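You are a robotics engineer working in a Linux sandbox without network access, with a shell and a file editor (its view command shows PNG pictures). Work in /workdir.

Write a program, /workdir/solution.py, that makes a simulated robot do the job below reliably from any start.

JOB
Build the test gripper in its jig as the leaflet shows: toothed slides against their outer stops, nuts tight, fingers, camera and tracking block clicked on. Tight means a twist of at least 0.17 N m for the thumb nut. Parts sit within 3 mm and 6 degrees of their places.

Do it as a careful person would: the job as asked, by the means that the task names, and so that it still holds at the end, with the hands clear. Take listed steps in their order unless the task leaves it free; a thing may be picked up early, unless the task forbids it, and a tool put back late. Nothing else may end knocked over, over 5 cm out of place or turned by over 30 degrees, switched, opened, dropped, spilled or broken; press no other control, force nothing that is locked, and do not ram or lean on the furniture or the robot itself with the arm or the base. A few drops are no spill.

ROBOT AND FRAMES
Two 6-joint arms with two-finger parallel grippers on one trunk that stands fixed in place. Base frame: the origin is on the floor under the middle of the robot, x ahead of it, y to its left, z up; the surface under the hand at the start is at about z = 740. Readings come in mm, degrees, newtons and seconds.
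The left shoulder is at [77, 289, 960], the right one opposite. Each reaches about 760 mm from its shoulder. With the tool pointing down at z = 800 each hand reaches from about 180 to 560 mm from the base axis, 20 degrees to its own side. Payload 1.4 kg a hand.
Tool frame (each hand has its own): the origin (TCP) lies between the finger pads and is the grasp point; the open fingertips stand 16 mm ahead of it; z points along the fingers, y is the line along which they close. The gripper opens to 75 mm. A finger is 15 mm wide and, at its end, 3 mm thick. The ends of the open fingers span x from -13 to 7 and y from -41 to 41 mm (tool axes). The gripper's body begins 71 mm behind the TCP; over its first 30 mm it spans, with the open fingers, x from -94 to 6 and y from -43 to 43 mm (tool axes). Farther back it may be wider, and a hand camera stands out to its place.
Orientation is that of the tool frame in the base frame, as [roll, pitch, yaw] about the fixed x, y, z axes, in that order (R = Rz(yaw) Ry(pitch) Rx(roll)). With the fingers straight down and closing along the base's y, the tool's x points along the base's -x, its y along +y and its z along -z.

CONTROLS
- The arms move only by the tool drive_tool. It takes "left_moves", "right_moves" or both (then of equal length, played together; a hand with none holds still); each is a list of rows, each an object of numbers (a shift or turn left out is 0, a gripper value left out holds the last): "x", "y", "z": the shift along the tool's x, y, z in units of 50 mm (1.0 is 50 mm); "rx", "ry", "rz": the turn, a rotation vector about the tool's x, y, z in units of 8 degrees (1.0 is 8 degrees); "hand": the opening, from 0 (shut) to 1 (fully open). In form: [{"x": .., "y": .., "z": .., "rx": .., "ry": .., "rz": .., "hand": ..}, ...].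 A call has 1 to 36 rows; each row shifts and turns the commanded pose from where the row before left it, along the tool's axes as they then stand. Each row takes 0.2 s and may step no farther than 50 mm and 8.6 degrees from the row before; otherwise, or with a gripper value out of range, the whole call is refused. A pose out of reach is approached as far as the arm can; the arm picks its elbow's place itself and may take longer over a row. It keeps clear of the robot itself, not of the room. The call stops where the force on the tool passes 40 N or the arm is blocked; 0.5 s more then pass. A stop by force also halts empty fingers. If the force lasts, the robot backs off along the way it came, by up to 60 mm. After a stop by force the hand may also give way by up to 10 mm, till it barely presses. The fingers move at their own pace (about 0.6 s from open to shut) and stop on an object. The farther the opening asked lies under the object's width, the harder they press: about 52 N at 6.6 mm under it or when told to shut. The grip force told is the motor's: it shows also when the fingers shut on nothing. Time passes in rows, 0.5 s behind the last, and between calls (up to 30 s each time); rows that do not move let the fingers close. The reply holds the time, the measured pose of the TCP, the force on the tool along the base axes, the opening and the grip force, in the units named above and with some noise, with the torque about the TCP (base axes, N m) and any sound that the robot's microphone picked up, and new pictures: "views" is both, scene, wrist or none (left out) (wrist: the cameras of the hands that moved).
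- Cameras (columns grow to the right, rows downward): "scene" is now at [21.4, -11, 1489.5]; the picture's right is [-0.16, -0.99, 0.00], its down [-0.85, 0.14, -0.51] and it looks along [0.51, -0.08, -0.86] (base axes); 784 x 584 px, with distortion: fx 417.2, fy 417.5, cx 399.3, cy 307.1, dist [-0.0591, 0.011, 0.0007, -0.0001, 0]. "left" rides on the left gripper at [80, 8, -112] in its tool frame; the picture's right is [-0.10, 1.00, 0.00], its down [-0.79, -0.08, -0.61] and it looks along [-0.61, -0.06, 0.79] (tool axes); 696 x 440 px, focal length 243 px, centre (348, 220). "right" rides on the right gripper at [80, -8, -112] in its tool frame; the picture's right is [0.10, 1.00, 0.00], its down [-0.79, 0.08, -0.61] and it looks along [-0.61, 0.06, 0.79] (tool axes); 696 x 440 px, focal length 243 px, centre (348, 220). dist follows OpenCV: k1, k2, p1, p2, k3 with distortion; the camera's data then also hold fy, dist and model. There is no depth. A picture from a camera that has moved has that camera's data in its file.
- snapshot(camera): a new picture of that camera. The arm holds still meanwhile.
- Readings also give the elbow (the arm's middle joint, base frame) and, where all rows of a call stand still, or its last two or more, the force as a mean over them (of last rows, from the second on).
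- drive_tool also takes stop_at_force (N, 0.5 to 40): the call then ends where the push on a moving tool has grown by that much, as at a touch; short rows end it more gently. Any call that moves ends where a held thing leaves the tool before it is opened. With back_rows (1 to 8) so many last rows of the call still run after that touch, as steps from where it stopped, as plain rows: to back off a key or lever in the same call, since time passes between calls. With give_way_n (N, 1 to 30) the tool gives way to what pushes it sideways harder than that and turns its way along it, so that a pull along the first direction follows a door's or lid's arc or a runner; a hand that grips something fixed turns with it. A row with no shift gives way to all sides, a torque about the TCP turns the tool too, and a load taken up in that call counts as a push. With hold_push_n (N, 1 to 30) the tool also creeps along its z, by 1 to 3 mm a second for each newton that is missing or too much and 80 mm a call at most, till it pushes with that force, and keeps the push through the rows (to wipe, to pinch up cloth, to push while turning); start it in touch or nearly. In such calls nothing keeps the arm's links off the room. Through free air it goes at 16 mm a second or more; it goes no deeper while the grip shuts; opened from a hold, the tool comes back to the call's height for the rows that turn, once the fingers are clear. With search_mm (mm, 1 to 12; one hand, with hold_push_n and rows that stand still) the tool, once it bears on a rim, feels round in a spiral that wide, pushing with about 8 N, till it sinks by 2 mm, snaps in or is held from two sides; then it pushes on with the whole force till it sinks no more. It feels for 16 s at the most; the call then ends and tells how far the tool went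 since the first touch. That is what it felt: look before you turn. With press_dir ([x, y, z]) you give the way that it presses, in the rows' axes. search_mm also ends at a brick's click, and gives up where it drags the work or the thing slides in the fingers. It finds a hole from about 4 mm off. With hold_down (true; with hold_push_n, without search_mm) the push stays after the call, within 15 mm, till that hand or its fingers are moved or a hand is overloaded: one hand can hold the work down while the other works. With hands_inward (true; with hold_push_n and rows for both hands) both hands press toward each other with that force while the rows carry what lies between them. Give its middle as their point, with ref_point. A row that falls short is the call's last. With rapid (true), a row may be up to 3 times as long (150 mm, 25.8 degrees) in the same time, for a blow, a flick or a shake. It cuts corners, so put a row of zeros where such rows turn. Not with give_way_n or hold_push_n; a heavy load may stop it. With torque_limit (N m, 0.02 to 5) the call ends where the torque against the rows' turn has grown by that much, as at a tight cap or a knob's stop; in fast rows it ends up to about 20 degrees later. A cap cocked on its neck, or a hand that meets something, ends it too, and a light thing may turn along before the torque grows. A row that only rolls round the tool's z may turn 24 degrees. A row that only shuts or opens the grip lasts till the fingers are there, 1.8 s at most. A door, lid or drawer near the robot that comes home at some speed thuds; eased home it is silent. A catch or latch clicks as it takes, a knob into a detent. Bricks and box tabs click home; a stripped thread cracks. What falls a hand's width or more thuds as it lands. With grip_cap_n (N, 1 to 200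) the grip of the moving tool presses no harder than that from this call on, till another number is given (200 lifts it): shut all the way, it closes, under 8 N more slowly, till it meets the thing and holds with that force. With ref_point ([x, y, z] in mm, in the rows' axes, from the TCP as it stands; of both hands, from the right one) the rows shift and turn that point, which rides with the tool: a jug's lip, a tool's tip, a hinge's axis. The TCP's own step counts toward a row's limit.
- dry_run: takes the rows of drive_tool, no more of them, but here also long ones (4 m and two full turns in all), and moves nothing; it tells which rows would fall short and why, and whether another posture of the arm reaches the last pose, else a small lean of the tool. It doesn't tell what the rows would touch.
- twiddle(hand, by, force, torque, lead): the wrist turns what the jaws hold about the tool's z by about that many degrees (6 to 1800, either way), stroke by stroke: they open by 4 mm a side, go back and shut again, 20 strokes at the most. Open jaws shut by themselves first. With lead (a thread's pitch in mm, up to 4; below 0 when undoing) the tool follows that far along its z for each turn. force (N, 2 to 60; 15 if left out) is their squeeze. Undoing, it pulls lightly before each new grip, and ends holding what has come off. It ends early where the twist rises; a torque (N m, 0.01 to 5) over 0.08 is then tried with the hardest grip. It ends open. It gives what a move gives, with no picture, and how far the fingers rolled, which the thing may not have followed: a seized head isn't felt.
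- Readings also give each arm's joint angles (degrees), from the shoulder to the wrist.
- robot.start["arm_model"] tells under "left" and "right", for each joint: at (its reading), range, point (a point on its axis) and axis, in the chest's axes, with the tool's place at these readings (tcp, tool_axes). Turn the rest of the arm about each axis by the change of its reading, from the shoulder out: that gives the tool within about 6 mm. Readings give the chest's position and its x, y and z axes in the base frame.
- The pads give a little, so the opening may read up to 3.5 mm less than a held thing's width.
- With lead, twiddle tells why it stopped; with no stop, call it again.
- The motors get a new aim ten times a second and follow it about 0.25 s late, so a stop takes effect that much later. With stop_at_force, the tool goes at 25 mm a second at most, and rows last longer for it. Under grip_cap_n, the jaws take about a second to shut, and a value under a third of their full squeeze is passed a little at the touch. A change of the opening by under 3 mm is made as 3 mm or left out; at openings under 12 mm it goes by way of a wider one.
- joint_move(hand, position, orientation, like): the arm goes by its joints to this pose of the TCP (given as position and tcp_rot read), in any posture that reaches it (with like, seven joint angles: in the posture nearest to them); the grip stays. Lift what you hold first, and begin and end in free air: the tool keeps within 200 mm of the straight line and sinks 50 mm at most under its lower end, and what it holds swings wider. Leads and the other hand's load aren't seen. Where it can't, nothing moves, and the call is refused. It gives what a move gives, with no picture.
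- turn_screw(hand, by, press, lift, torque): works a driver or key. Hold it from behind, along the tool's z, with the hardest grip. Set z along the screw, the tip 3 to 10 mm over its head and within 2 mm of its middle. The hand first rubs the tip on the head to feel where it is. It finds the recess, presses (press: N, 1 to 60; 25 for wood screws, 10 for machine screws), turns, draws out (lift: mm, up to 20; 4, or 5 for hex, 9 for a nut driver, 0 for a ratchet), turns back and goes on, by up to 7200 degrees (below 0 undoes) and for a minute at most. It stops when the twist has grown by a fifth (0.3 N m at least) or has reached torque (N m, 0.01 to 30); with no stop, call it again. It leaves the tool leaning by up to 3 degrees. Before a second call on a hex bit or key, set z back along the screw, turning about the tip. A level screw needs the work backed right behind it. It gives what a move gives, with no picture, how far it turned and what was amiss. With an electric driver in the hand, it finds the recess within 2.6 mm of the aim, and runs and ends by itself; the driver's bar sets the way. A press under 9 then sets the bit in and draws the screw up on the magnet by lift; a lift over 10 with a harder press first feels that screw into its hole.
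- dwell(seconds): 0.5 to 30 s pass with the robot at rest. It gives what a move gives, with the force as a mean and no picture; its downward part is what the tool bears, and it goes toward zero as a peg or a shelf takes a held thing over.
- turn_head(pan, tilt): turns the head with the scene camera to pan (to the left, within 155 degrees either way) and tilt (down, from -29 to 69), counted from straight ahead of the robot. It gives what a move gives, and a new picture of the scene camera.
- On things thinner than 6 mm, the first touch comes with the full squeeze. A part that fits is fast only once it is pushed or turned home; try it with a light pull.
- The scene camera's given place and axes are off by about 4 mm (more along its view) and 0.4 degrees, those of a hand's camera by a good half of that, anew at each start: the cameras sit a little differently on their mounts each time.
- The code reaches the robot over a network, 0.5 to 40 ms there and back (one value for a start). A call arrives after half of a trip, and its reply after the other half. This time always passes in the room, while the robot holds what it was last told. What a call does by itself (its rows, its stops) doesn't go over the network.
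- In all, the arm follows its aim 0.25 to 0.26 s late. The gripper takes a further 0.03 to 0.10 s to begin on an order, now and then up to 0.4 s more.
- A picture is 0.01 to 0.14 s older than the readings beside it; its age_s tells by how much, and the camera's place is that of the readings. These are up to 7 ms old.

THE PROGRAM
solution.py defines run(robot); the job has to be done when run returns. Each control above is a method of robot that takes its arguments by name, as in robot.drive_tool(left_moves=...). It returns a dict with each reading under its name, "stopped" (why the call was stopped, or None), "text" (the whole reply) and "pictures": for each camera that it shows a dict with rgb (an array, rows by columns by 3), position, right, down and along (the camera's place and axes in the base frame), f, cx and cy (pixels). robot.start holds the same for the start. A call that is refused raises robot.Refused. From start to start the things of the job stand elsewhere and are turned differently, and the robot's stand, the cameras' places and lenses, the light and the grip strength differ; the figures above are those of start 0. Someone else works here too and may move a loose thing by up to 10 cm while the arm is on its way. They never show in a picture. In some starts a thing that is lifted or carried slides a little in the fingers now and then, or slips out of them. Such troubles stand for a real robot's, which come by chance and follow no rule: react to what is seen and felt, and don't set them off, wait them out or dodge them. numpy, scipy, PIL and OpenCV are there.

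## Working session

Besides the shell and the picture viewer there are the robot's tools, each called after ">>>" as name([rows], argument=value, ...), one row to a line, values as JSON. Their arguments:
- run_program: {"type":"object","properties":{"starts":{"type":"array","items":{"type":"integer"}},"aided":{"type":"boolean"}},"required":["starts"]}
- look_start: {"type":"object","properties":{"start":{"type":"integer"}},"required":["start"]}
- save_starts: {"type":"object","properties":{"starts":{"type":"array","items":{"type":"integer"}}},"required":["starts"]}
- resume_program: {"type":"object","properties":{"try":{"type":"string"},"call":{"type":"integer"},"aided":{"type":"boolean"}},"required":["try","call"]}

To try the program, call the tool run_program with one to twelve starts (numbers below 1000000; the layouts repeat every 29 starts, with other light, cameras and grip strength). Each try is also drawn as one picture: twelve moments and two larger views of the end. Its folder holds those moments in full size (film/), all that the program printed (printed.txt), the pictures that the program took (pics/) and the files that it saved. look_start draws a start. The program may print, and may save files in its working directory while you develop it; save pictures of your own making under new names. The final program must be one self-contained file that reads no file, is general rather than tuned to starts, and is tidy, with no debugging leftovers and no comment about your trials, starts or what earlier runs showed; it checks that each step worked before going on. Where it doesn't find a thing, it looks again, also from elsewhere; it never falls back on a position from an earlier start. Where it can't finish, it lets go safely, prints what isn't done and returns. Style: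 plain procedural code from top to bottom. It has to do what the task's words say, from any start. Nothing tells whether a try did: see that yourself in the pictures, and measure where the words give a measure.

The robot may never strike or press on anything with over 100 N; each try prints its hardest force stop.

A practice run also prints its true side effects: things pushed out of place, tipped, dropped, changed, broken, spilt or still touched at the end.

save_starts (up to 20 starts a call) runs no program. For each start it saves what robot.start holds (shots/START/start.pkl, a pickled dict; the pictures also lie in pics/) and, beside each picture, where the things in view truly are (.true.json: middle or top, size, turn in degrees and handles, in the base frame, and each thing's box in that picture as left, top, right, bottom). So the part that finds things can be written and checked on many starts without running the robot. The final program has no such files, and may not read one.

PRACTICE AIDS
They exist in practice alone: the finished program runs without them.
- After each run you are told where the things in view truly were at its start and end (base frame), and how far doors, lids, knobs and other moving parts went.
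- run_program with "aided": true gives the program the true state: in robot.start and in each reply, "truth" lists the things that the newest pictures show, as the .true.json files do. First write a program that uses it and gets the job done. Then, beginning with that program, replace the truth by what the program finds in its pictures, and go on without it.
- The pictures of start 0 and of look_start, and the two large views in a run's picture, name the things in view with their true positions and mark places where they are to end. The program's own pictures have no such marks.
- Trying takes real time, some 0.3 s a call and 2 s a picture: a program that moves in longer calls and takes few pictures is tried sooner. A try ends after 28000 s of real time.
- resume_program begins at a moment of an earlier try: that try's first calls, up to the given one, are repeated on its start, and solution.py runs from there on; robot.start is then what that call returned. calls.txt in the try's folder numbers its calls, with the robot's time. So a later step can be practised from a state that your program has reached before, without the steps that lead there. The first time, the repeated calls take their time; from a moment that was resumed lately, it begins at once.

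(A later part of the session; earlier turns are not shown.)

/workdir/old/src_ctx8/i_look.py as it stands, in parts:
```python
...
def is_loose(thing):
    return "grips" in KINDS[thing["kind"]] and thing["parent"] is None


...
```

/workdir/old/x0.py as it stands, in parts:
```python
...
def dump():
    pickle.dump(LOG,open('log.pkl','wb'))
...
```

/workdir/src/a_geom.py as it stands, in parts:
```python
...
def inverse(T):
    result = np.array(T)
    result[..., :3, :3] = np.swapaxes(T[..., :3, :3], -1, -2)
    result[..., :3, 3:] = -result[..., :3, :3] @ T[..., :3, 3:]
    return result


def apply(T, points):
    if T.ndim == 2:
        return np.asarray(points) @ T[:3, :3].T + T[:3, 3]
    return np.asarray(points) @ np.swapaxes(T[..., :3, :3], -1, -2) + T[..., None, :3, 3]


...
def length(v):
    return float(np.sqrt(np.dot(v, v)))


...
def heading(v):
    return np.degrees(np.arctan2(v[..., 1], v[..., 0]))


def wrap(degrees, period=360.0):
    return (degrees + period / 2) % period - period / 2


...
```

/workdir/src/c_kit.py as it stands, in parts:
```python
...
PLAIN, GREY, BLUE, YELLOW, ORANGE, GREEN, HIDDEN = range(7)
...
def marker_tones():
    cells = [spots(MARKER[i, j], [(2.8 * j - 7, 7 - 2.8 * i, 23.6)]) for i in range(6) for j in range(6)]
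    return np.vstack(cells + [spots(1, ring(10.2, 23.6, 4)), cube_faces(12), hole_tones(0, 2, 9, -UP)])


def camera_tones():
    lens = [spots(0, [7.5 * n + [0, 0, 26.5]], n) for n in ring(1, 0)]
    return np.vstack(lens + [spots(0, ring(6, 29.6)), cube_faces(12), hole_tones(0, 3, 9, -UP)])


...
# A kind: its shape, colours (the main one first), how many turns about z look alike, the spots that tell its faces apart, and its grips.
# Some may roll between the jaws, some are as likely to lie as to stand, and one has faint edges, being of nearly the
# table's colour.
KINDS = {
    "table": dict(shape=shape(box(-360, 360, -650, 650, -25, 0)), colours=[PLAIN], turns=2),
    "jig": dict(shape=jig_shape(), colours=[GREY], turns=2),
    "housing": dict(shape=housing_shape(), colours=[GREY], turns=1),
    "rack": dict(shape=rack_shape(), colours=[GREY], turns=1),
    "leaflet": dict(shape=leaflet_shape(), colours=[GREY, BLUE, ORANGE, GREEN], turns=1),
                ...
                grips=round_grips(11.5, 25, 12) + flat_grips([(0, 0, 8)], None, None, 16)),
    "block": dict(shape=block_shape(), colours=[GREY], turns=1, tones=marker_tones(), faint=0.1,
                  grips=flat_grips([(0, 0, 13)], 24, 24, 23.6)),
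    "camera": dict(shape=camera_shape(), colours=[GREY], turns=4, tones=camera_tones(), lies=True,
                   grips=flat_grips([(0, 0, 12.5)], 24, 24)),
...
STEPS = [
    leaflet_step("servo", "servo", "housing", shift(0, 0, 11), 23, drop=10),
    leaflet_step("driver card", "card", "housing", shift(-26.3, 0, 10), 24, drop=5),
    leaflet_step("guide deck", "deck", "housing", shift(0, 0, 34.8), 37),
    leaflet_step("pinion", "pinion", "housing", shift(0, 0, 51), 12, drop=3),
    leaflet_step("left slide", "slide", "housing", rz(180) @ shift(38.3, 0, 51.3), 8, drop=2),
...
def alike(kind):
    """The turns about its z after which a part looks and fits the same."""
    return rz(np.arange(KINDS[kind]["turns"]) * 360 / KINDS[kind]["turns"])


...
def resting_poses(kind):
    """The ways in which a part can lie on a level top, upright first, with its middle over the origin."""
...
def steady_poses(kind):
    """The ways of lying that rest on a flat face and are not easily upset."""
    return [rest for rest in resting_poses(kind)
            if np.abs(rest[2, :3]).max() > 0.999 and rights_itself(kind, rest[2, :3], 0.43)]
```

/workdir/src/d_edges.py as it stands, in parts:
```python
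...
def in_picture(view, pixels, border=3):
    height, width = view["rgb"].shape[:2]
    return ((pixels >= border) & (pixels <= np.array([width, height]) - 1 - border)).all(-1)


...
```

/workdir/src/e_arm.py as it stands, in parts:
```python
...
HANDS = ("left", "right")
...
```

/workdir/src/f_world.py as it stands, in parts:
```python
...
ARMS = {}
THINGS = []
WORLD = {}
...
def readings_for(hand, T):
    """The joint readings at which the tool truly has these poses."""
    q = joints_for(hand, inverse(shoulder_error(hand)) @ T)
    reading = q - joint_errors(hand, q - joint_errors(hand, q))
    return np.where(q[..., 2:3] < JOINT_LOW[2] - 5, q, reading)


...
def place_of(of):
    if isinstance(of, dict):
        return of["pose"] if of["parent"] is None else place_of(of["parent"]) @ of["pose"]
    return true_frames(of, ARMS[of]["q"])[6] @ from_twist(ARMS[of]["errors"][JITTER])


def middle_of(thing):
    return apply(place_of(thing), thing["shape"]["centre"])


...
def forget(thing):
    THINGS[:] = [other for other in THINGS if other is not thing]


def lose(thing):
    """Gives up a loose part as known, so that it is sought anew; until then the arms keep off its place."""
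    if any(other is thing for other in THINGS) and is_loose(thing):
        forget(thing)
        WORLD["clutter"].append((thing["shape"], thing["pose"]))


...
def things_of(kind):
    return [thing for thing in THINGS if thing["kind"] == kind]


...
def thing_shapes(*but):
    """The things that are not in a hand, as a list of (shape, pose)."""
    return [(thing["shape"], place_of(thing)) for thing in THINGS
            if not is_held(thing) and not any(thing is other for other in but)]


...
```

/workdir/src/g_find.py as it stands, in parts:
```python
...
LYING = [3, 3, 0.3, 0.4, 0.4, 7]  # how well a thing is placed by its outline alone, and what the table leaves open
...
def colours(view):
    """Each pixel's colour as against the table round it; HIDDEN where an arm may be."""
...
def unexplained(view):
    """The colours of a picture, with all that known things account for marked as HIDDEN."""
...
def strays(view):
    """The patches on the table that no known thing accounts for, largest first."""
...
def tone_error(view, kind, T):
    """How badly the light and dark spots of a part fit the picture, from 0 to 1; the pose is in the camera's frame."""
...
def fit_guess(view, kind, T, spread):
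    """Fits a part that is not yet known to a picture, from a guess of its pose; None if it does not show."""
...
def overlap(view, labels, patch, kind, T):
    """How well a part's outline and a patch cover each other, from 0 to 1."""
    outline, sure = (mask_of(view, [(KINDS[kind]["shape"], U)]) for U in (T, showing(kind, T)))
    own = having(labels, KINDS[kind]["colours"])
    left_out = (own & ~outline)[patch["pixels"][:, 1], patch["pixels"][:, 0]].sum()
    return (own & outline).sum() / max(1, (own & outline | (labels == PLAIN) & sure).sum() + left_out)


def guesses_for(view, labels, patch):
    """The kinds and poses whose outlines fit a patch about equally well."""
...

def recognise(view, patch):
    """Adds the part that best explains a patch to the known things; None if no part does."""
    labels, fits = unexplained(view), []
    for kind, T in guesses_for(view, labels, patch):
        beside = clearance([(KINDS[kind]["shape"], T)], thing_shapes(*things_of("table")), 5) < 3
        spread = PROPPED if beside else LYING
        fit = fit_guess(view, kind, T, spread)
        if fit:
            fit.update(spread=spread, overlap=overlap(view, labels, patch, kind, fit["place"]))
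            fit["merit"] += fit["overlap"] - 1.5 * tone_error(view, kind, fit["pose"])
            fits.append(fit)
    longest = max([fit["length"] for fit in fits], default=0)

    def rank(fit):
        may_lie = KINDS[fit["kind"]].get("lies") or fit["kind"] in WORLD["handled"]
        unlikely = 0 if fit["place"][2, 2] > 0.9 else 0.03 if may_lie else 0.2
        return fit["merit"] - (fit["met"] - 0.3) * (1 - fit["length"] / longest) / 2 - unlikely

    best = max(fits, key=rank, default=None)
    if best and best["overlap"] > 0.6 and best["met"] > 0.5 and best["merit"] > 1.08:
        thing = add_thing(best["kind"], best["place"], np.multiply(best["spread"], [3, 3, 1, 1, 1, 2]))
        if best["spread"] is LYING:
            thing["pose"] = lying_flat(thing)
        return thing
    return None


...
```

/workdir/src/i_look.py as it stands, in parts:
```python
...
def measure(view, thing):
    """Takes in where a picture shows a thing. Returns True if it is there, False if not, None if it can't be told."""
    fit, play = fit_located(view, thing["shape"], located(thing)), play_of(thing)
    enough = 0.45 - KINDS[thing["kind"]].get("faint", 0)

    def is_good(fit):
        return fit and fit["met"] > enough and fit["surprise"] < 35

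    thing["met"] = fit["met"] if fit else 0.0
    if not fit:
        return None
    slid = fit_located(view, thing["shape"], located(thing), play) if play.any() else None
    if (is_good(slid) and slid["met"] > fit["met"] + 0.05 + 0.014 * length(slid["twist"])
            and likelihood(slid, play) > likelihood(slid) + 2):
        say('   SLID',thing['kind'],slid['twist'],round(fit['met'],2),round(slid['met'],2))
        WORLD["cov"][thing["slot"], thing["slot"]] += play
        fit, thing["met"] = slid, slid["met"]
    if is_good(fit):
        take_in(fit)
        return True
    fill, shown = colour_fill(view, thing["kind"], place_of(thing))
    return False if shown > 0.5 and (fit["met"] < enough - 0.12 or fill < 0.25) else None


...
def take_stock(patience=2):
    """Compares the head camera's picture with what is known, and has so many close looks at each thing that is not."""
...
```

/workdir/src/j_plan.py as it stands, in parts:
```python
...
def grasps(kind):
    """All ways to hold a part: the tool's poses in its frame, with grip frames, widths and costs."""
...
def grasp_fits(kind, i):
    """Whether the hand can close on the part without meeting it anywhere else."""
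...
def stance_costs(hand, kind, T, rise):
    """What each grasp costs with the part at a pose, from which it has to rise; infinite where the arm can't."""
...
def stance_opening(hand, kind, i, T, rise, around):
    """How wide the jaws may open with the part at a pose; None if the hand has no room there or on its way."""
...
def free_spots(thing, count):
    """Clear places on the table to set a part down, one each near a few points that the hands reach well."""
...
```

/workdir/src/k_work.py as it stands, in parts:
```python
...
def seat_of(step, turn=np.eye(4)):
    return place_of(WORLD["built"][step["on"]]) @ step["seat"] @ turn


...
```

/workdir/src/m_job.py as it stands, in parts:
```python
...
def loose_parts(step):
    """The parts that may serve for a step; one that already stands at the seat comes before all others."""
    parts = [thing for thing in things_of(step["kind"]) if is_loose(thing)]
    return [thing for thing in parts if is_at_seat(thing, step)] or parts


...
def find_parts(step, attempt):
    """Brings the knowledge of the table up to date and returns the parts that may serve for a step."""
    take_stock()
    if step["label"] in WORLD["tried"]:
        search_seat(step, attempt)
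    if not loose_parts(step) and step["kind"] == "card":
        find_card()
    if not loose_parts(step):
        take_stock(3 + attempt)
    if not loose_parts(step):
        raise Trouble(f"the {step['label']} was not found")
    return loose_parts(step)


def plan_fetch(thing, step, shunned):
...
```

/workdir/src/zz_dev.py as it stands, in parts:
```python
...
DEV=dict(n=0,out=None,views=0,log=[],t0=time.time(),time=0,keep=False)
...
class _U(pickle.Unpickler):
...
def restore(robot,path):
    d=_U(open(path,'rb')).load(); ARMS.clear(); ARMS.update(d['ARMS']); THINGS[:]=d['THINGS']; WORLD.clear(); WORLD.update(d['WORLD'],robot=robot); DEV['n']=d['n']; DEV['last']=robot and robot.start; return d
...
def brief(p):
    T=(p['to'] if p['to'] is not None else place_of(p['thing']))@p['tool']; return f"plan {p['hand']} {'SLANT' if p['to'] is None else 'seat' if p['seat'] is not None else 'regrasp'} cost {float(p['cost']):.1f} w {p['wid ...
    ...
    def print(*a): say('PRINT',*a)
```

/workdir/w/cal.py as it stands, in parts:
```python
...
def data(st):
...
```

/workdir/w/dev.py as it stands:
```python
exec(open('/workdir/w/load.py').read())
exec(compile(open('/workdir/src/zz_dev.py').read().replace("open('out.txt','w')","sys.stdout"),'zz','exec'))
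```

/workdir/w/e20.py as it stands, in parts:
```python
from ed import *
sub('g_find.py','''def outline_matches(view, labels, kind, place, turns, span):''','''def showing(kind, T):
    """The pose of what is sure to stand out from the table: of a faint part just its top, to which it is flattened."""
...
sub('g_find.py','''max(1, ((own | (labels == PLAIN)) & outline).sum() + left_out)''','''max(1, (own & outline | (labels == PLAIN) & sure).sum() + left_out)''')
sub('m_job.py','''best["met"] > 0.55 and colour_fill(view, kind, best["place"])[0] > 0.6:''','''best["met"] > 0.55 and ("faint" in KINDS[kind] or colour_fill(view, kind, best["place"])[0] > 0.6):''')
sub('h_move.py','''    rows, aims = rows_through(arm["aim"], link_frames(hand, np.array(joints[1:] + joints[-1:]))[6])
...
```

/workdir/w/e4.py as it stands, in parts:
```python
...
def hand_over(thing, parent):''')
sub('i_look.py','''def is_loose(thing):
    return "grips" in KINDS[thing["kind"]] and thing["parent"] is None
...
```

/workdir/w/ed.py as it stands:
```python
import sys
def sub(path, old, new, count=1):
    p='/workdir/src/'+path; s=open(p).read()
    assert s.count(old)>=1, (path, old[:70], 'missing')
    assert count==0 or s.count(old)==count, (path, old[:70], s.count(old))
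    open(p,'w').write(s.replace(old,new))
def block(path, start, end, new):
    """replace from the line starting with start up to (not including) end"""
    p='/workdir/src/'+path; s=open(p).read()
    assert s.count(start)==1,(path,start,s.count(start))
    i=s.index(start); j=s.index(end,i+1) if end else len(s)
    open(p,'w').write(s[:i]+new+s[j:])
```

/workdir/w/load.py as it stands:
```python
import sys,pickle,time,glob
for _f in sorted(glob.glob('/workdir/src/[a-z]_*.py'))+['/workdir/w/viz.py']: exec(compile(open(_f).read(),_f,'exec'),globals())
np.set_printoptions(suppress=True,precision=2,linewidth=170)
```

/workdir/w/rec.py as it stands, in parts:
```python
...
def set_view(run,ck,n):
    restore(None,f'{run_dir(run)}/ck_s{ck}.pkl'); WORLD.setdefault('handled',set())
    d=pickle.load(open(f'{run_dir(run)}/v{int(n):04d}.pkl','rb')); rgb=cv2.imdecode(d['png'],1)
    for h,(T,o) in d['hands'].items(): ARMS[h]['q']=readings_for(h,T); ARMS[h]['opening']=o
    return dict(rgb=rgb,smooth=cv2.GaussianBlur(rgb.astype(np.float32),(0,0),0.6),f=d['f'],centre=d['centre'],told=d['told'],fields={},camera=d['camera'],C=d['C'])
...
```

View /workdir/w/a.png

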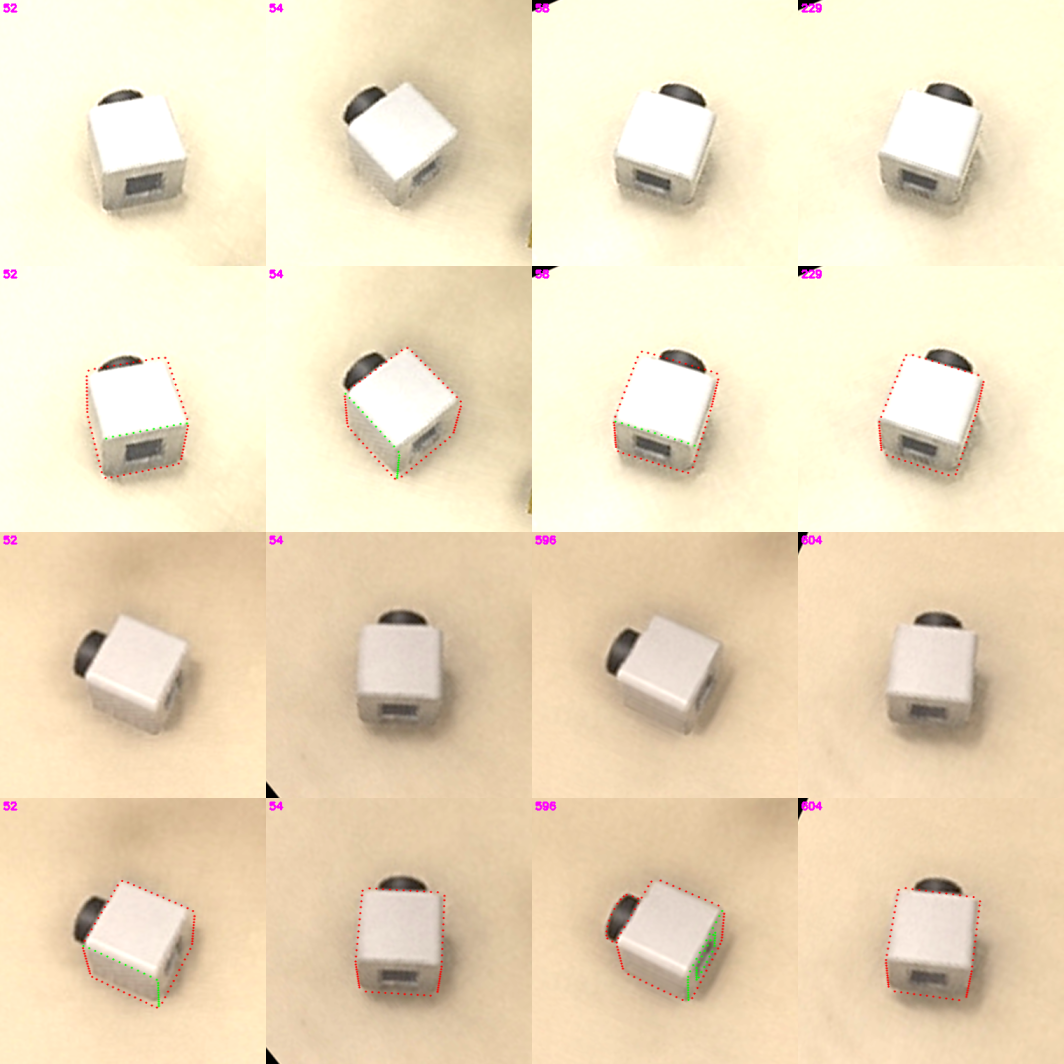

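```bash
cd /workdir && ls shots/3 shots/3/pics; python3 -c "
import json,glob
d=json.load(open(glob.glob('shots/3/**/*scene.true.json',recursive=True)[0])); print(str(d)[:600])"; sed -n 1,200p src/d_edges.py | sed -n 64,190p
```

```text
shots/3:
pics
start.pkl

shots/3/pics:
000_left.json
000_left.png
000_left.true.json
000_right.json
000_right.png
000_right.true.json
000_scene.json
000_scene.png
000_scene.true.json
{'time_s': 0.0, 'things': [{'name': 'servo motor', 'centre': [418.0, 111.0, 766.0], 'size': [40.0, 22.0, 53.0], 'yaw': -140.0, 'tilt': 0, 'foot_top_z': [740.0, 793.0], 'box': [388, 255, 404, 279]}, {'name': 'driver card', 'centre': [565.0, -214.0, 762.0], 'size': [8.0, 40.0, 35.0], 'yaw': -90.0, 'tilt': 3, 'foot_top_z': [745.0, 780.0], 'box': [536, 231, 542, 249]}, {'name': 'guide deck', 'centre': [627.0, 260.0, 752.0], 'size': [100.0, 96.0, 25.0], 'yaw': -88.0, 'tilt': 0, 'foot_top_z': [740.0, 765.0], 'box': [355, 191, 377, 209]}, {'name': 'brass pinion', 'centre': [381.0, 397.0, 749.0], 'siz
            enter, leave = np.where(rate < 0, t, 0).max(1), np.where(rate > 0, t, 1).min(1)
            result[near] = (np.maximum(enter, 0) < np.minimum(leave, 1)).any(0)
    return result


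def visible_edges(view, body, T, blockers):
    """The edges that the camera sees: rows of point, tangent, outward normal (body frame) and an outline flag."""
    e = body["edges"]
    axis, tangent, first, second, radius, kind = e[:, 0:3], e[:, 3:6], e[:, 6:9], e[:, 9:12], e[:, 12:13], e[:, 13]
    middle = unit(first + second)
    sight = unit(inverse(T)[:3, 3] - axis - radius * middle)
    a, b = dot(first, sight), dot(second, sight)
    outline = (a > 0) != (b > 0)
    across = unit(cross(tangent, sight))
    across *= np.where(dot(across, middle) < 0, -1, 1)[:, None]
    points = axis + radius * np.where(outline[:, None], across, middle)
    seen = apply(T, points)
    keep = (outline | (np.minimum(a, b) > 0.12) & (kind != SMOOTH)) & (np.abs(dot(tangent, sight)) < 0.97)
    index = np.flatnonzero(keep & (seen[:, 2] > 15) & in_picture(view, project(view, seen)))
    lifted_off = apply(T, points[index] + 0.3 * sight[index] + 0.3 * middle[index])
    index = index[~hidden(lifted_off, [(body, T)], -0.45) & ~hidden(lifted_off, blockers, 0.0)]
    return np.c_[points, tangent, across, outline][index]


def edge_lines(view, T, edges):
    """Pixels of edge points, the edges' outward normals in the picture, and how these pixels move with a twist."""
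    seen = apply(T, edges[:, :3])
    pixels = project(view, seen)
    along = unit(project(view, apply(T, edges[:, :3] + 0.1 * edges[:, 3:6])) - pixels)
    normals = np.c_[along[:, 1], -along[:, 0]]
    side = dot(normals, project(view, apply(T, edges[:, :3] + 0.1 * edges[:, 6:9])) - pixels)
    normals *= np.where(side < 0, -1, 1)[:, None]
    pull = (np.c_[normals, -dot(normals, seen[:, :2]) / seen[:, 2]] * (view["f"] / seen[:, 2:])) @ T[:3, :3]
    return pixels, normals, np.c_[pull, np.radians(cross(edges[:, :3], pull))]


def find_edges(view, pixels, normals, span):
    """Offsets along the normals to the likeliest edges within span pixels, and how distinct these are (0 to 1)."""
    steps = np.arange(-np.ceil(span) - 1, np.ceil(span) + 1.1, 0.5)
    along = np.c_[-normals[:, 1], normals[:, 0]]
    line = pixels[:, None] + steps[None, :, None] * normals[:, None]
    profile = sum(sample(view["smooth"], line + k * along[:, None]) for k in (-1.2, 0, 1.2)) / 3
    slope = np.linalg.norm(profile[:, 2:] - profile[:, :-2], axis=2)
    level = profile.mean((1, 2))[:, None]
    left, mid, right = slope[:, :-2], slope[:, 1:-1], slope[:, 2:]
    distinct = mid ** 2 / (mid ** 2 + (5 + 0.06 * level) ** 2)
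    merit = np.where((mid >= left) & (mid > right), distinct * mid ** 0.35 * np.exp(-(steps[2:-2] / span) ** 2), 0)
    rows, best = np.arange(len(pixels)), merit.argmax(1)
    left, mid, right = left[rows, best], mid[rows, best], right[rows, best]
    fine = 0.25 * (left - right) / np.minimum(left - 2 * mid + right, -1e-6)
    return steps[2:-2][best] + np.clip(fine, -0.3, 0.3), np.where(merit[rows, best] > 0, distinct[rows, best], 0)


def edge_evidence(view, T, edges, span):
    """What the picture says about a twist of the body: information matrix, gradient and the share of edges met."""
    pixels, normals, rates = edge_lines(view, T, edges)
    offsets, distinct = find_edges(view, pixels, normals, span)
    weight = distinct * (0.5 + 0.5 * edges[:, 9]) / (1 + (offsets / (0.4 * span)) ** 2) ** 2
    met = np.average(distinct * np.exp(-(offsets / 1.1) ** 2), weights=0.5 + 0.5 * edges[:, 9])
    weight *= min(1.0, 0.25 * EDGE_STEP * view["f"] / length(T[:3, 3])) / (0.35 + 0.25 * span) ** 2
    rates = np.c_[rates, edges[:, 9]]
    H, g = rates.T @ (rates * weight[:, None]), rates.T @ (weight * offsets)
    swelling = H[:6, 6] / (H[6, 6] + 1 / OUTLINE_DOUBT ** 2)
    return H[:6, :6] - np.outer(swelling, H[6, :6]), g[:6] - swelling * g[6], met


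def edge_field(view, blur):
    """Per pixel: edge strength times the cosine and sine of twice the edge normal's angle."""
    if blur not in view["fields"]:
        image = cv2.GaussianBlur(view["rgb"].astype(np.float32), (0, 0), max(0.8, 0.4 * blur))
        gx, gy = (cv2.Sobel(image, cv2.CV_32F, *d, scale=0.125 * max(1.0, 0.5 * blur)) for d in ((1, 0), (0, 1)))
        xx, yy, xy = dot(gx, gx), dot(gy, gy), dot(gx, gy)
        scale = xx + yy + (4 + 0.08 * image.mean(2)) ** 2
        view["fields"][blur] = cv2.GaussianBlur(np.dstack([(xx - yy) / scale, 2 * xy / scale]), (0, 0), 0.6 * blur)
    return view["fields"][blur]


def likely_twists(view, T, edges, cov):
    """Twists within their covariance at which the edges roughly fit the picture, found from coarse to fine."""
    edges = edges[thinned(len(edges), 120)]
    _, n, rates = edge_lines(view, T, edges)
    doubled = np.c_[n[:, 0] ** 2 - n[:, 1] ** 2, 2 * n[:, 0] * n[:, 1]]
    root = np.linalg.cholesky(cov)
    _, sizes, ways = np.linalg.svd(rates @ root / np.sqrt(len(edges)), full_matrices=False)
    chance, best, spread = np.random.default_rng(0), np.zeros((1, 6)), np.full(6, 1.5)
    for blur, finer in ((6, 3), (3, 1.5), (1.5, 0)):
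        if sizes[0] > 0.9 and (finer == 0 or np.prod(1 + 4 * sizes / finer) > 1500):
            draws = np.repeat(best, 1800 // len(best), 0)
            draws = np.vstack([best, draws + chance.normal(size=draws.shape) * spread * (sizes > 0.3 * blur)])
            pixels = project(view, apply(T @ from_twists(draws @ ways @ root.T), edges[:, :3]))
            scores = (dot(sample(edge_field(view, blur), pixels), doubled) * in_picture(view, pixels, 0)).mean(1)
            scores -= 0.003 * dot(draws, draws)
            kept = []
            for _ in range(6 if finer else 3):
                kept.append(scores.argmax())
                scores[np.linalg.norm((draws - draws[kept[-1]]) * sizes, axis=1) < 1.2 * blur] = -np.inf
            best, spread = draws[np.unique(kept)], np.minimum(1.0, 0.5 * blur / np.maximum(sizes, 1e-6))
    return best @ ways @ root.T


def fit_edges(view, body, T, cov, blockers):
    """The twist, within its covariance, that best lays a body's edges on the picture's; None if too few show."""
    edges = visible_edges(view, body, T, blockers)
    if len(edges) < 10:
        return None
    cov = cov + 1e-6 * np.eye(6)
    prior = np.linalg.inv(cov)

    def settle(twist, edges, spans):
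        for span in spans:
            H, g, met = edge_evidence(view, T @ from_twist(twist), edges, span)
            g = g + H @ twist
            twist = np.linalg.solve(H + prior, g)
        surprise = twist @ prior @ twist
        return dict(twist=twist, H=H, g=g, met=met, surprise=surprise, length=(1 + edges[:, 9]).sum(),
                    merit=met - 0.004 * surprise)

    some = edges[thinned(len(edges), 200)]
    rough = max((settle(twist, some, (4, 3, 2.5, 2, 2)) for twist in likely_twists(view, T, edges, cov)),
                key=lambda fit: fit["merit"])
    edges = visible_edges(view, body, T @ from_twist(rough["twist"]), blockers)
    return settle(rough["twist"], edges, (2, 2, 1.5, 1.5)) if len(edges) >= 10 else None
```

```bash
cd /workdir/w && cat > e21.py <<'E'
from ed import *
sub('c_kit.py','''tones=camera_tones(), lies=True,''','''tones=camera_tones(), lies=True, faint=True,''')
sub('c_kit.py','''tones=marker_tones(), faint=0.1,''','''tones=marker_tones(), faint=True,''')
sub('c_kit.py','''and one has faint edges, being''','''and two have faint edges, being''')
sub('i_look.py','''0.45 - KINDS[thing["kind"]].get("faint", 0)''','''0.35 if "faint" in KINDS[thing["kind"]] else 0.45''')
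E
python3 e21.py
cat > rectest.py <<'E'
"""rectest.py part nparts kinds runs... : cache fits for the survey views"""
import sys; argv=sys.argv[1:]; sys.argv=sys.argv[:1]
src=open('/workdir/w/rec.py').read().split("if __name__")[0]; exec(src)
import json
def say(*a): pass
NAMES={'wrist camera':'camera','tracking block':'block','servo motor':'servo','brass pinion':'pinion','thumb nut':'nut','gripper finger':'finger','rubber fingertip':'tip','toothed slide':'slide','slotted cover':'cover','guide deck':'deck'}
out=[]; part,nparts,kinds=int(argv[0]),int(argv[1]),argv[2].split(',')
dirs=[d for r in argv[3:] for d in sorted(glob.glob(f'/workdir/runs/{r}_start*')) if os.path.exists(d+'/ck_s0.pkl')]
for rd in dirs[part::nparts]:
    k=int(rd.split('start')[1]); run=f"{os.path.basename(rd)[:3]}_{k}"
    run_dir=lambda run,rd=rd: rd
    truth=[t for t in json.load(open(f'/workdir/shots/{k%29}/pics/000_scene.true.json'))['things'] if NAMES.get(t['name']) in kinds]
    restore(None,rd+'/ck_s0.pkl'); last=DEV['n']
    for f in sorted(glob.glob(rd+'/v*.pkl')):
        n=int(f[-8:-4])
        if n>last or n<30: continue
        d=pickle.load(open(f,'rb'))
        if d['camera']=='scene': continue
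        for t in truth:
            c=np.array(t['centre']); s=apply(inverse(d['C']),c)
            if length(s)>300 or s[2]<40: continue
            v=set_view(run,0,n)
            for u in list(THINGS):
                if is_loose(u) and length(middle_of(u)[:2]-c[:2])<25: forget(u)
            covered = cv2.dilate((colours(v) == HIDDEN).astype(np.uint8), np.ones((3, 3), np.uint8))
            patch=next((p for p in strays(v) if p['area']>200 and length(p['place'][:2]-c[:2])<25 and in_picture(v,p['pixels'],2).all() and covered[p["pixels"][:, 1], p["pixels"][:, 0]].mean() < 0.02),None)
            if not patch: continue
            t0=time.time(); labels=unexplained(v); fits=[]
            for kind,T in guesses_for(v,labels,patch):
                g=fit_guess(v,kind,T,LYING)
                if g: fits.append(dict(kind=kind,place=g['place'],met=g['met'],merit=g['merit'],length=g['length'],ov=overlap(v,labels,patch,kind,g['place']),te=tone_error(v,kind,g['pose'])))
            out.append(dict(run=run,n=n,truth=t,kind=NAMES[t['name']],fits=fits,range=length(s),time=time.time()-t0))
pickle.dump(out,open(f'/workdir/w/rt{part}.pkl','wb'))
E
cd ..; (OMP_NUM_THREADS=1 OPENBLAS_NUM_THREADS=1 python3 w/rectest.py 0 2 camera,block 050 053 & OMP_NUM_THREADS=1 OPENBLAS_NUM_THREADS=1 python3 w/rectest.py 1 2 camera,block 050 053; wait) 2>&1 | tail -5; ls -la w/rt*.pkl
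```

```text
-rw-r--r-- 1 agent agent 464469 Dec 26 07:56 w/rt0.pkl
-rw-r--r-- 1 agent agent 501388 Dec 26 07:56 w/rt1.pkl
```

```bash
cd /workdir && cat > w/rte.py <<'E'
exec(open('/workdir/w/dev.py').read())
D=sum((pickle.load(open(f'/workdir/w/rt{i}.pkl','rb')) for i in (0,1)),[])
def right(c,f):
    if f['kind']!=c['kind']: return False
    T=f['place']; t=c['truth']
    if t['tilt']<20:
        n=KINDS[f['kind']]['turns']; return T[2,2]>0.95 and abs(wrap(heading(T[:3,0])-t['yaw'],360/n))<12
    return abs(T[2,2])<0.3
def decide(c,handled=(),met=0.5,merit=1.08):
    fits=[dict(f,m=f['merit']+f['ov']-1.5*f['te']) for f in c['fits']]
    if not fits: return None,None
    longest=max(f['length'] for f in fits)
    def rank(f):
        may=KINDS[f['kind']].get('lies') or f['kind'] in handled
        return f['m']-(f['met']-0.3)*(1-f['length']/longest)/2-(0 if f['place'][2,2]>0.9 else 0.03 if may else 0.2)
    b=max(fits,key=rank); o=max([f for f in fits if right(c,f)!=right(c,b)],key=rank,default=None)
    return b,(b['ov']>0.6 and b['met']>met and b['m']>merit, rank(b)-rank(o) if o else 9,o)
print(len(D),np.mean([c['time'] for c in D]),np.max([c['time'] for c in D]))
for handled in ((),('block','camera')):
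  for met,merit in ((0.5,1.08),(0.42,1.08),(0.42,1.15)):
    from collections import Counter
    C=Counter()
    for c in D:
        b,r=decide(c,handled,met,merit); C[c['kind'],'none' if not b or not r[0] else 'ok' if right(c,b) else 'WRONG']+=1
    print(handled,met,merit,sorted(C.items()))
S=lambda f: f and f"{f['kind']} {f['place'][2,:3].round(1)} met {f['met']:.2f} ov {f['ov']:.2f} te {f['te']:.2f} m {f['m']:.2f}"
for c in D:
    b,r=decide(c,('block',))
    if not b or not right(c,b) or not r[0] or r[1]<0.05: print(c['run'],c['n'],c['kind'],round(c['range']),'|',S(b),b and right(c,b),r and (r[0],round(r[1],2)),'|',r and S(r[2]))
E
python3 w/rte.py
```

```text
104 1.6949895414022298 1.8386650085449219
() 0.5 1.08 [(('block', 'ok'), 44), (('camera', 'WRONG'), 1), (('camera', 'none'), 11), (('camera', 'ok'), 48)]
() 0.42 1.08 [(('block', 'ok'), 44), (('camera', 'WRONG'), 1), (('camera', 'ok'), 59)]
() 0.42 1.15 [(('block', 'ok'), 44), (('camera', 'WRONG'), 1), (('camera', 'none'), 1), (('camera', 'ok'), 58)]
('block', 'camera') 0.5 1.08 [(('block', 'ok'), 44), (('camera', 'WRONG'), 2), (('camera', 'none'), 14), (('camera', 'ok'), 44)]
('block', 'camera') 0.42 1.08 [(('block', 'ok'), 44), (('camera', 'WRONG'), 6), (('camera', 'none'), 1), (('camera', 'ok'), 53)]
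('block', 'camera') 0.42 1.15 [(('block', 'ok'), 44), (('camera', 'WRONG'), 6), (('camera', 'none'), 1), (('camera', 'ok'), 53)]
050_22 58 camera 221 | block [1. 0. 0.] met 0.48 ov 0.94 te 0.02 m 1.39 False (False, 0.13) | camera [-0.  1.  0.] met 0.61 ov 0.88 te 0.16 m 1.24
050_24 48 camera 248 | block [1. 0. 0.] met 0.59 ov 0.89 te 0.04 m 1.42 False (True, 0.1) | camera [-0.  1.  0.] met 0.66 ov 0.81 te 0.11 m 1.31
050_24 52 camera 201 | block [ 0. -1. -0.] met 0.48 ov 0.90 te 0.03 m 1.35 False (False, 0.1) | camera [-0.  1.  0.] met 0.62 ov 0.85 te 0.16 m 1.22
050_26 54 camera 235 | block [-1. -0.  0.] met 0.49 ov 0.88 te 0.03 m 1.33 False (False, 0.01) | camera [-0.  1.  0.] met 0.60 ov 0.80 te 0.06 m 1.31
053_30 62 camera 200 | camera [0. 1. 0.] met 0.64 ov 0.80 te 0.05 m 1.37 True (True, 0.04) | block [0. 1. 0.] met 0.51 ov 0.85 te 0.01 m 1.35
053_32 62 camera 211 | camera [0. 1. 0.] met 0.47 ov 0.85 te 0.00 m 1.32 True (False, 0.12) | block [1. 0. 0.] met 0.38 ov 0.83 te 0.00 m 1.21
053_34 55 camera 196 | camera [ 0.  1. -0.] met 0.49 ov 0.91 te 0.00 m 1.40 True (False, 0.15) | block [ 0. -1.  0.] met 0.37 ov 0.88 te 0.00 m 1.25
053_34 63 camera 210 | camera [0. 1. 0.] met 0.48 ov 0.88 te 0.00 m 1.36 True (False, 0.13) | block [-0.  1. -0.] met 0.33 ov 0.91 te 0.00 m 1.23
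053_36 57 camera 231 | camera [-0.  1. -0.] met 0.46 ov 0.91 te 0.01 m 1.35 True (False, 0.17) | block [-1. -0.  0.] met 0.31 ov 0.94 te 0.05 m 1.18
053_36 59 camera 197 | camera [0. 1. 0.] met 0.49 ov 0.92 te 0.00 m 1.41 True (False, 0.11) | block [-1. -0.  0.] met 0.36 ov 0.94 te 0.00 m 1.30
050_11 52 camera 201 | camera [0. 1. 0.] met 0.47 ov 0.87 te 0.00 m 1.34 True (False, 0.14) | block [ 0.  1. -0.] met 0.33 ov 0.87 te 0.00 m 1.20
050_11 54 camera 274 | camera [-0.  1.  0.] met 0.62 ov 0.84 te 0.09 m 1.31 True (True, 0.05) | block [-1.  0.  0.] met 0.52 ov 0.89 te 0.09 m 1.28
050_11 64 camera 224 | camera [0. 1. 0.] met 0.51 ov 0.85 te 0.08 m 1.22 True (True, 0.02) | block [ 0. -1.  0.] met 0.38 ov 0.91 te 0.05 m 1.21
050_21 72 camera 245 | block [ 0. -1.  0.] met 0.52 ov 0.91 te 0.04 m 1.36 False (True, 0.22) | camera [-0.  1. -0.] met 0.52 ov 0.83 te 0.15 m 1.13
050_25 60 camera 273 | camera [-0.  1.  0.] met 0.57 ov 0.82 te 0.02 m 1.36 True (True, 0.01) | block [1. 0. 0.] met 0.47 ov 0.90 te 0.00 m 1.36
050_25 64 camera 185 | block [-1. -0. -0.] met 0.43 ov 0.91 te 0.01 m 1.32 False (False, 0.07) | camera [ 0.  1. -0.] met 0.44 ov 0.86 te 0.03 m 1.25
050_8 48 camera 250 | camera [-0.  1. -0.] met 0.49 ov 0.78 te 0.00 m 1.27 True (False, 0.15) | block [ 1. -0.  0.] met 0.28 ov 0.83 te 0.00 m 1.10
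053_31 50 camera 196 | camera [-0.  1.  0.] met 0.48 ov 0.88 te 0.00 m 1.35 True (False, 0.13) | block [1. 0. 0.] met 0.32 ov 0.91 te 0.00 m 1.22
053_31 52 camera 228 | block [ 1.  0. -0.] met 0.39 ov 0.86 te 0.00 m 1.24 False (False, 0.13) | camera [-0.  1.  0.] met 0.43 ov 0.80 te 0.08 m 1.11
053_35 52 camera 215 | camera [-0.  1.  0.] met 0.63 ov 0.82 te 0.08 m 1.33 True (True, 0.01) | block [1. 0. 0.] met 0.49 ov 0.90 te 0.04 m 1.33
053_56 52 camera 195 | camera [-0.  1.  0.] met 0.48 ov 0.88 te 0.02 m 1.33 True (False, 0.15) | block [-0.  1. -0.] met 0.32 ov 0.87 te 0.00 m 1.18
053_56 54 camera 200 | camera [0. 1. 0.] met 0.54 ov 0.85 te 0.12 m 1.21 True (True, 0.03) | block [0. 1. 0.] met 0.43 ov 0.87 te 0.06 m 1.20
```

```bash
cd /workdir && for s in 36 41; do grep -a -B2 "not where it was\|did not close" runs/053_start$s/out.txt | grep -av "^--" | cut -c1-190; done; grep -a -B3 "not where it was" runs/053_start35/out.txt | cut -c1-190; grep -a -B7 "did not get round" runs/053_start29/out.txt | cut -c1-190; grep -a -B3 -A3 "TEXT stop" runs/053_start41/out.txt | cut -c1-230
```

```text
[639 t1218 r1067] wrist camera plan right seat cost 42.4 w 24 42 42 grip [ 0.   0.  12.5] tcp [-0.   10.28 16.7 ] lean 60 q [ 22.  52.  89.   5.  36. -47.]
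[642 t1226 r1070]   look right came?43 tip84 nut76 slid63 cove67 deck68 slid?38 hous65 nut79 jig68 bloc50 [7.02, 7.03] 
[642 t1226 r1070] PRINT Trouble: the camera is not where it was.
[648 t1239 r1082] wrist camera plan right seat cost 61.9 w 24 42 42 grip [ 0.   0.  12.5] tcp [-0.    7.68 15.2 ] lean 60 q [ 22.  52.  89.   4.  36. -47.]
[652 t1251 r1086]   look right came?41 tip85 nut76 slid66 cove66 deck70 slid46 hous62 nut77 jig68 bloc59 [7.13, 7.17] 
[652 t1251 r1086] PRINT Trouble: the camera is not where it was.
[658 t1265 r1097] wrist camera plan right seat cost 84.4 w 24 42 42 grip [ 0.   0.  12.5] tcp [-0.    7.68 15.2 ] lean 60 q [ 22.  52.  89.   4.  36. -47.]
[662 t1277 r1101]   look right hous64 jig69 deck71 cove66 slid62 slid?45 came?40 bloc56 tip86 nut77 nut76 [7.12, 7.11] 
[662 t1277 r1101] PRINT Trouble: the camera is not where it was.
[668 t1290 r1113] wrist camera plan right seat cost 106.9 w 24 42 42 grip [ 0.   0.  12.5] tcp [-0.    7.68 15.2 ] lean 60 q [ 22.  52.  89.   4.  36. -47.]
[672 t1303 r1116]   look right came?41 tip85 nut76 slid64 cove66 deck68 slid?44 hous62 nut78 jig69 bloc54 [7.04, 7.07] 
[672 t1303 r1116] PRINT Trouble: the camera is not where it was.
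[712 t1383 r1173]   at grasp: miss [ 0.12 -0.45  0.39 -0.39 -0.11 -0.4 ] lag [ 0.26 -0.58  0.16  0.3   0.16  0.51]
[713 t1388 r1177]   width 10.8 8.1 54.0 [ 0.1   5.35  0.29 -1.24  0.26  0.1 ]
[714 t1390 r1178] PRINT Trouble: the jaws did not close on the finger as planned.
[758 t1481 r1316] wrist camera plan right seat cost 39.4 w 24 42 42 grip [ 0.   0.  12.5] tcp [-0.    7.68 15.2 ] lean 60 q [  4.  50.  89.  34.  31. -79.]
[761 t1485 r1318]   look right came?42 fing80 rack59 hous79 jig70 [3.25, 3.29] 
[761 t1485 r1318] PRINT Trouble: the camera is not where it was.
[765 t1490 r1324] wrist camera plan right seat cost 62.0 w 24 42 42 grip [ 0.   0.  12.5] tcp [-0.    7.68 15.2 ] lean 60 q [  4.  50.  89.  34.  30. -79.]
[768 t1497 r1327]   look right came?45 fing78 rack59 hous74 jig69 [3.21, 3.25] 
[768 t1497 r1327] PRINT Trouble: the camera is not where it was.
[866 t1656 r1458] right finger plan right regrasp cost 69.0 w 8.1 26.1 26.1 grip [-9.  3. 44.] tcp [-9.   12.76 54.15] lean 50 q [-28.  38. 131.   9.  41.  96.]
[869 t1661 r1460]   look right fing!2 rack54 [0.56, 0.56] GONE ['finger']
[869 t1661 r1460] PRINT Trouble: the finger is not where it was.
[161 t310 r337]   seated? True [-213.54  117.36  -50.6    -0.     -0.28  104.17]
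[161 t310 r337] left slide plan left seat cost 35.3 w 9.9 27.9 27.9 grip [ 0.  0. 25.] tcp [ 2.7   0.   32.68] lean 30 q [  7.  49.  82.  47.  59. 103.]
[164 t319 r341]   look left slid!1 tip84 nut69 slid64 nut77 fing69 deck75 hous46 jig76 [5.61, 5.61] GONE ['slide']
[164 t319 r341] PRINT Trouble: the slide is not where it was.
[156 t302 r333] CHECKPOINT s4 call 156
[158 t307 r335]   look scene  
[158 t307 r335]   seated? True [-356.75  187.66  -50.54   -0.06   -0.18  153.68]
[158 t307 r337] left slide plan right seat cost 37.8 w 9.9 27.9 27.9 grip [ 0.  0. 25.] tcp [-0.    6.8  33.78] lean 30 q [ 32.  49.  70.  30. 104.  32.]
[161 t312 r340]   look right hous47 jig71 rack63 deck66 slid59 pini56 tip78 nut84 nut71 
[163 t315 r341]   look right hous56 jig63 rack63 deck61 slid56 slid!1 pini54 tip73 nut84 nut81 [6.03, 5.94] GONE ['slide']
[163 t315 r341]   at grasp: miss [-0.77  0.13  0.2   0.05 -0.06  0.26] lag [ 0.24 -0.36 -0.05  0.08  0.31  0.24]
[163 t315 r341] PRINT Trouble: the jaws did not get round the slide.
[945 t1785 r1538]   at grasp: miss [ 2.74  0.75 -1.06  0.26  0.23  0.17] lag [-0.18 -0.47  0.18  0.23 -0.37 -0.23]
[947 t1788 r1540]   look left tip72 bloc89 fing83 tip55 deck72 cove53 hous58 nut?39 jig48 [5.68, 5.69] 
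[947 t1788 r1540]   at grasp: miss [ 1.05 -0.12 -0.21 -0.01  0.08  0.08] lag [-0.18 -0.52  0.34  0.2  -0.36 -0.3 ]
[948 t1790 r1540]   TEXT stopped in row 1 (left hand): the force on the tool passed its limit at 40 N (the readings are from after the stop); the commanded pose is now the measured one ['stopped in row 1 (left hand): the force on 
[950 t1791 r1541]   width 12.6 14 53.1 [-8.45  4.69 -5.35 -0.72 -1.3  -0.2 ]
[952 t1793 r1543]   look left hous59 jig54 deck65 cove67 fing74 bloc53 tip59 tip67 nut51 nut50 
[952 t1793 r1543]   in hand True [  0.51   0.46  -1.44   2.82  -1.17 -24.08] [0.25 1.74 0.62 1.36 0.94 0.99]
```

```bash
cd /workdir && awk '/CHECKPOINT s13/{f=1} /CHECKPOINT s14/{f=0} f' runs/053_start41/out.txt | grep -av "look" | cut -c1-230 | head -20; python3 w/v.py 53_41 tcp 70 945 947 952
```

```text
[914 t1730 r1505] CHECKPOINT s13 call 914
[916 t1734 r1507]   seated? True [-209.52 -173.   -103.96   -0.16    0.01  -11.28]
[916 t1734 r1510] left fingertip plan right seat cost 44.1 w 14 32 32 grip [ 0.  0. 10.] tcp [-0.   10.15 19.76] lean 40 q [ 36.  34.  94.  19. 113.  32.]
[921 t1746 r1514]   at grasp: miss [ 1.66 -1.07  0.29  0.37  0.09 -0.02] lag [ 0.21 -0.39  0.5   0.01  0.3   0.3 ]
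[923 t1749 r1515]   at grasp: miss [ 0.09  0.55 -0.61 -0.03  0.32  0.2 ] lag [ 0.22 -0.36  0.3   0.33  0.24  0.47]
[924 t1751 r1515]   width 12.6 14 53.1 [-2.03  0.58  0.43 -0.08 -0.2  -0.24]
[926 t1752 r1517]   in hand True [ 0.04  1.   -0.81  0.2  -0.2   0.11] [0.27 0.83 0.38 0.94 1.   1.02]
[931 t1761 r1522]   hover [0. 0.] [ 0.17  0.57 20.16 -0.19 -0.57  0.23] [-0.17 -0.33 -0.35  0.39 -0.49 -0.42]
[933 t1762 r1524]   dip [ 0.16 -0.34 10.41 -0.42 -0.29 -0.13]
[935 t1764 r1527]   pushed 0 [ 0.16 -0.47 -0.05 -0.6  -0.22 -0.05] [-0.3 -0.5  2.1]
[938 t1767 r1529]   seated? True [ 0.03 -0.75  0.11 -1.13 -0.58  0.07]
[938 t1767 r1529] PRINT The left fingertip is in place.
```

View /workdir/w/a.png

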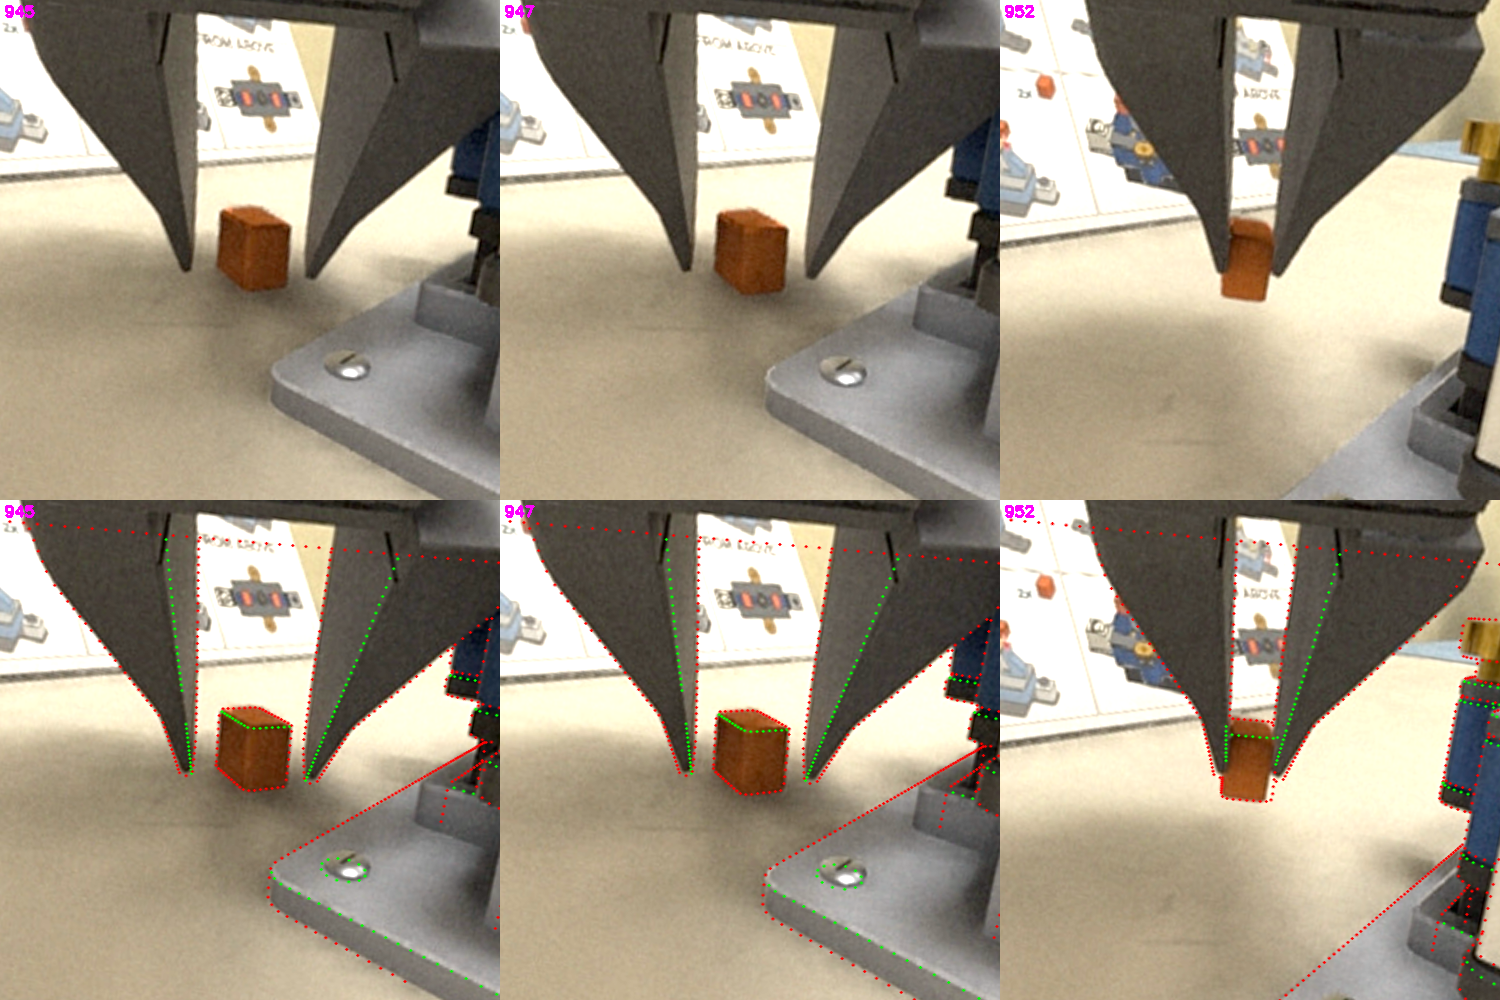

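```bash
cd /workdir/w && cat > e22.py <<'E'
from ed import *
sub('g_find.py','''        unlikely = 0 if fit["place"][2, 2] > 0.9 else 0.03 if may_lie else 0.2
''','''        unlikely = (0 if fit["place"][2, 2] > 0.9 else 0.03 if may_lie else 0.2) + 0.3 * (surplus(fit["kind"]) >= 0)
''')
sub('g_find.py','''best["met"] > 0.5 and best["merit"] > 1.08:''','''best["met"] > enough_of(best["kind"]) + 0.05 and best["merit"] > 1.08:''')
sub('g_find.py','''def recognise(view, patch):''','''def enough_of(kind):
    """The share of its edges that a picture has to show of a thing."""
    return 0.35 if "faint" in KINDS[kind] else 0.45


def surplus(kind):
    """How many more parts of a kind are known than the kit has."""
    return len(things_of(kind)) - sum(step["kind"] == kind for step in STEPS)


def recognise(view, patch):''')
sub('i_look.py','''0.35 if "faint" in KINDS[thing["kind"]] else 0.45''','''enough_of(thing["kind"])''')
sub('m_job.py','''    if not loose_parts(step):
        take_stock(3 + attempt)
''','''    if not loose_parts(step):
        for thing in [thing for thing in THINGS if surplus(thing["kind"]) > 0 or attempt == 3 and thing["kind"] != "card"]:
            lose(thing)
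        take_stock(3 + attempt)
''')
E
python3 e22.py; cd ..; cat > w/q4.py <<'E'
exec(open('/workdir/w/dev.py').read())
restore(None,'runs/053_start54/ck_s10.pkl')
step=STEPS[10]; th=things_of('camera')[0]; print(middle_of(th),place_of(th)[2,:3])
for h in HANDS: print(ARMS[h]['errors'][:3])
seats=list(seat_of(step,alike('camera'))); around=thing_shapes(th)+WORLD['clutter']; data=grasps('camera')
for h in HANDS:
    c=stance_costs(h,'camera',seats[0],step['entry']+25)
    ok=[i for i in np.argsort(c)[:np.isfinite(c).sum()] if grasp_fits('camera',i) and stance_opening(h,'camera',i,seats[0],35,around)]
    print(h,np.isfinite(c).sum(),len(ok))
    for i in ok[::4][:14]:
        T=seats[0]@data['tools'][i]; print('  ',i,round(c[i],1),data['tools'][i][:3,2],data['tools'][i][:3,0],readings_for(h,T).round())
print(free_spots(th,3), [r[2,:3] for r in steady_poses('camera')], [r[2,:3] for r in resting_poses('camera')])
t0=time.time(); p=plan_fetch(th,step,[]); print(p and brief(p),time.time()-t0)
E
python3 w/q4.py
```

```text
[ 584.09 -305.47  752.04] [0.   1.   0.01]
[[-0.55  0.07 -0.31  7.22 -2.16 -0.06]
 [ 0.    0.02  0.08  0.41  0.79  0.  ]
 [28.01  3.   -7.1  -0.41 -0.79  0.1 ]]
[[ -0.48   1.22  -0.71  -3.64  -1.75   1.27]
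 [  0.     0.02   0.02   0.32   0.73   0.02]
 [-17.38  -3.04   6.84   0.19  -0.64  -0.04]]
left 0 0
right 16 0
[array([416.23,   0.  ]), array([ 416.23, -285.  ]), array([416.23, 255.  ])] [array([0., 0., 1.]), array([0., 1., 0.]), array([ 0.,  0., -1.])] [array([0., 0., 1.]), array([0., 1., 0.]), array([ 0.,  0., -1.]), array([ 0.43,  0.43, -0.79])]
plan right SLANT cost 6.3 w 24 42 None grip [ 0.   0.  12.5] tcp [ 0.    7.46 20.72] lean 39 q [ -7.  62.  65.  39.  56. -64.] 2.529468297958374
```

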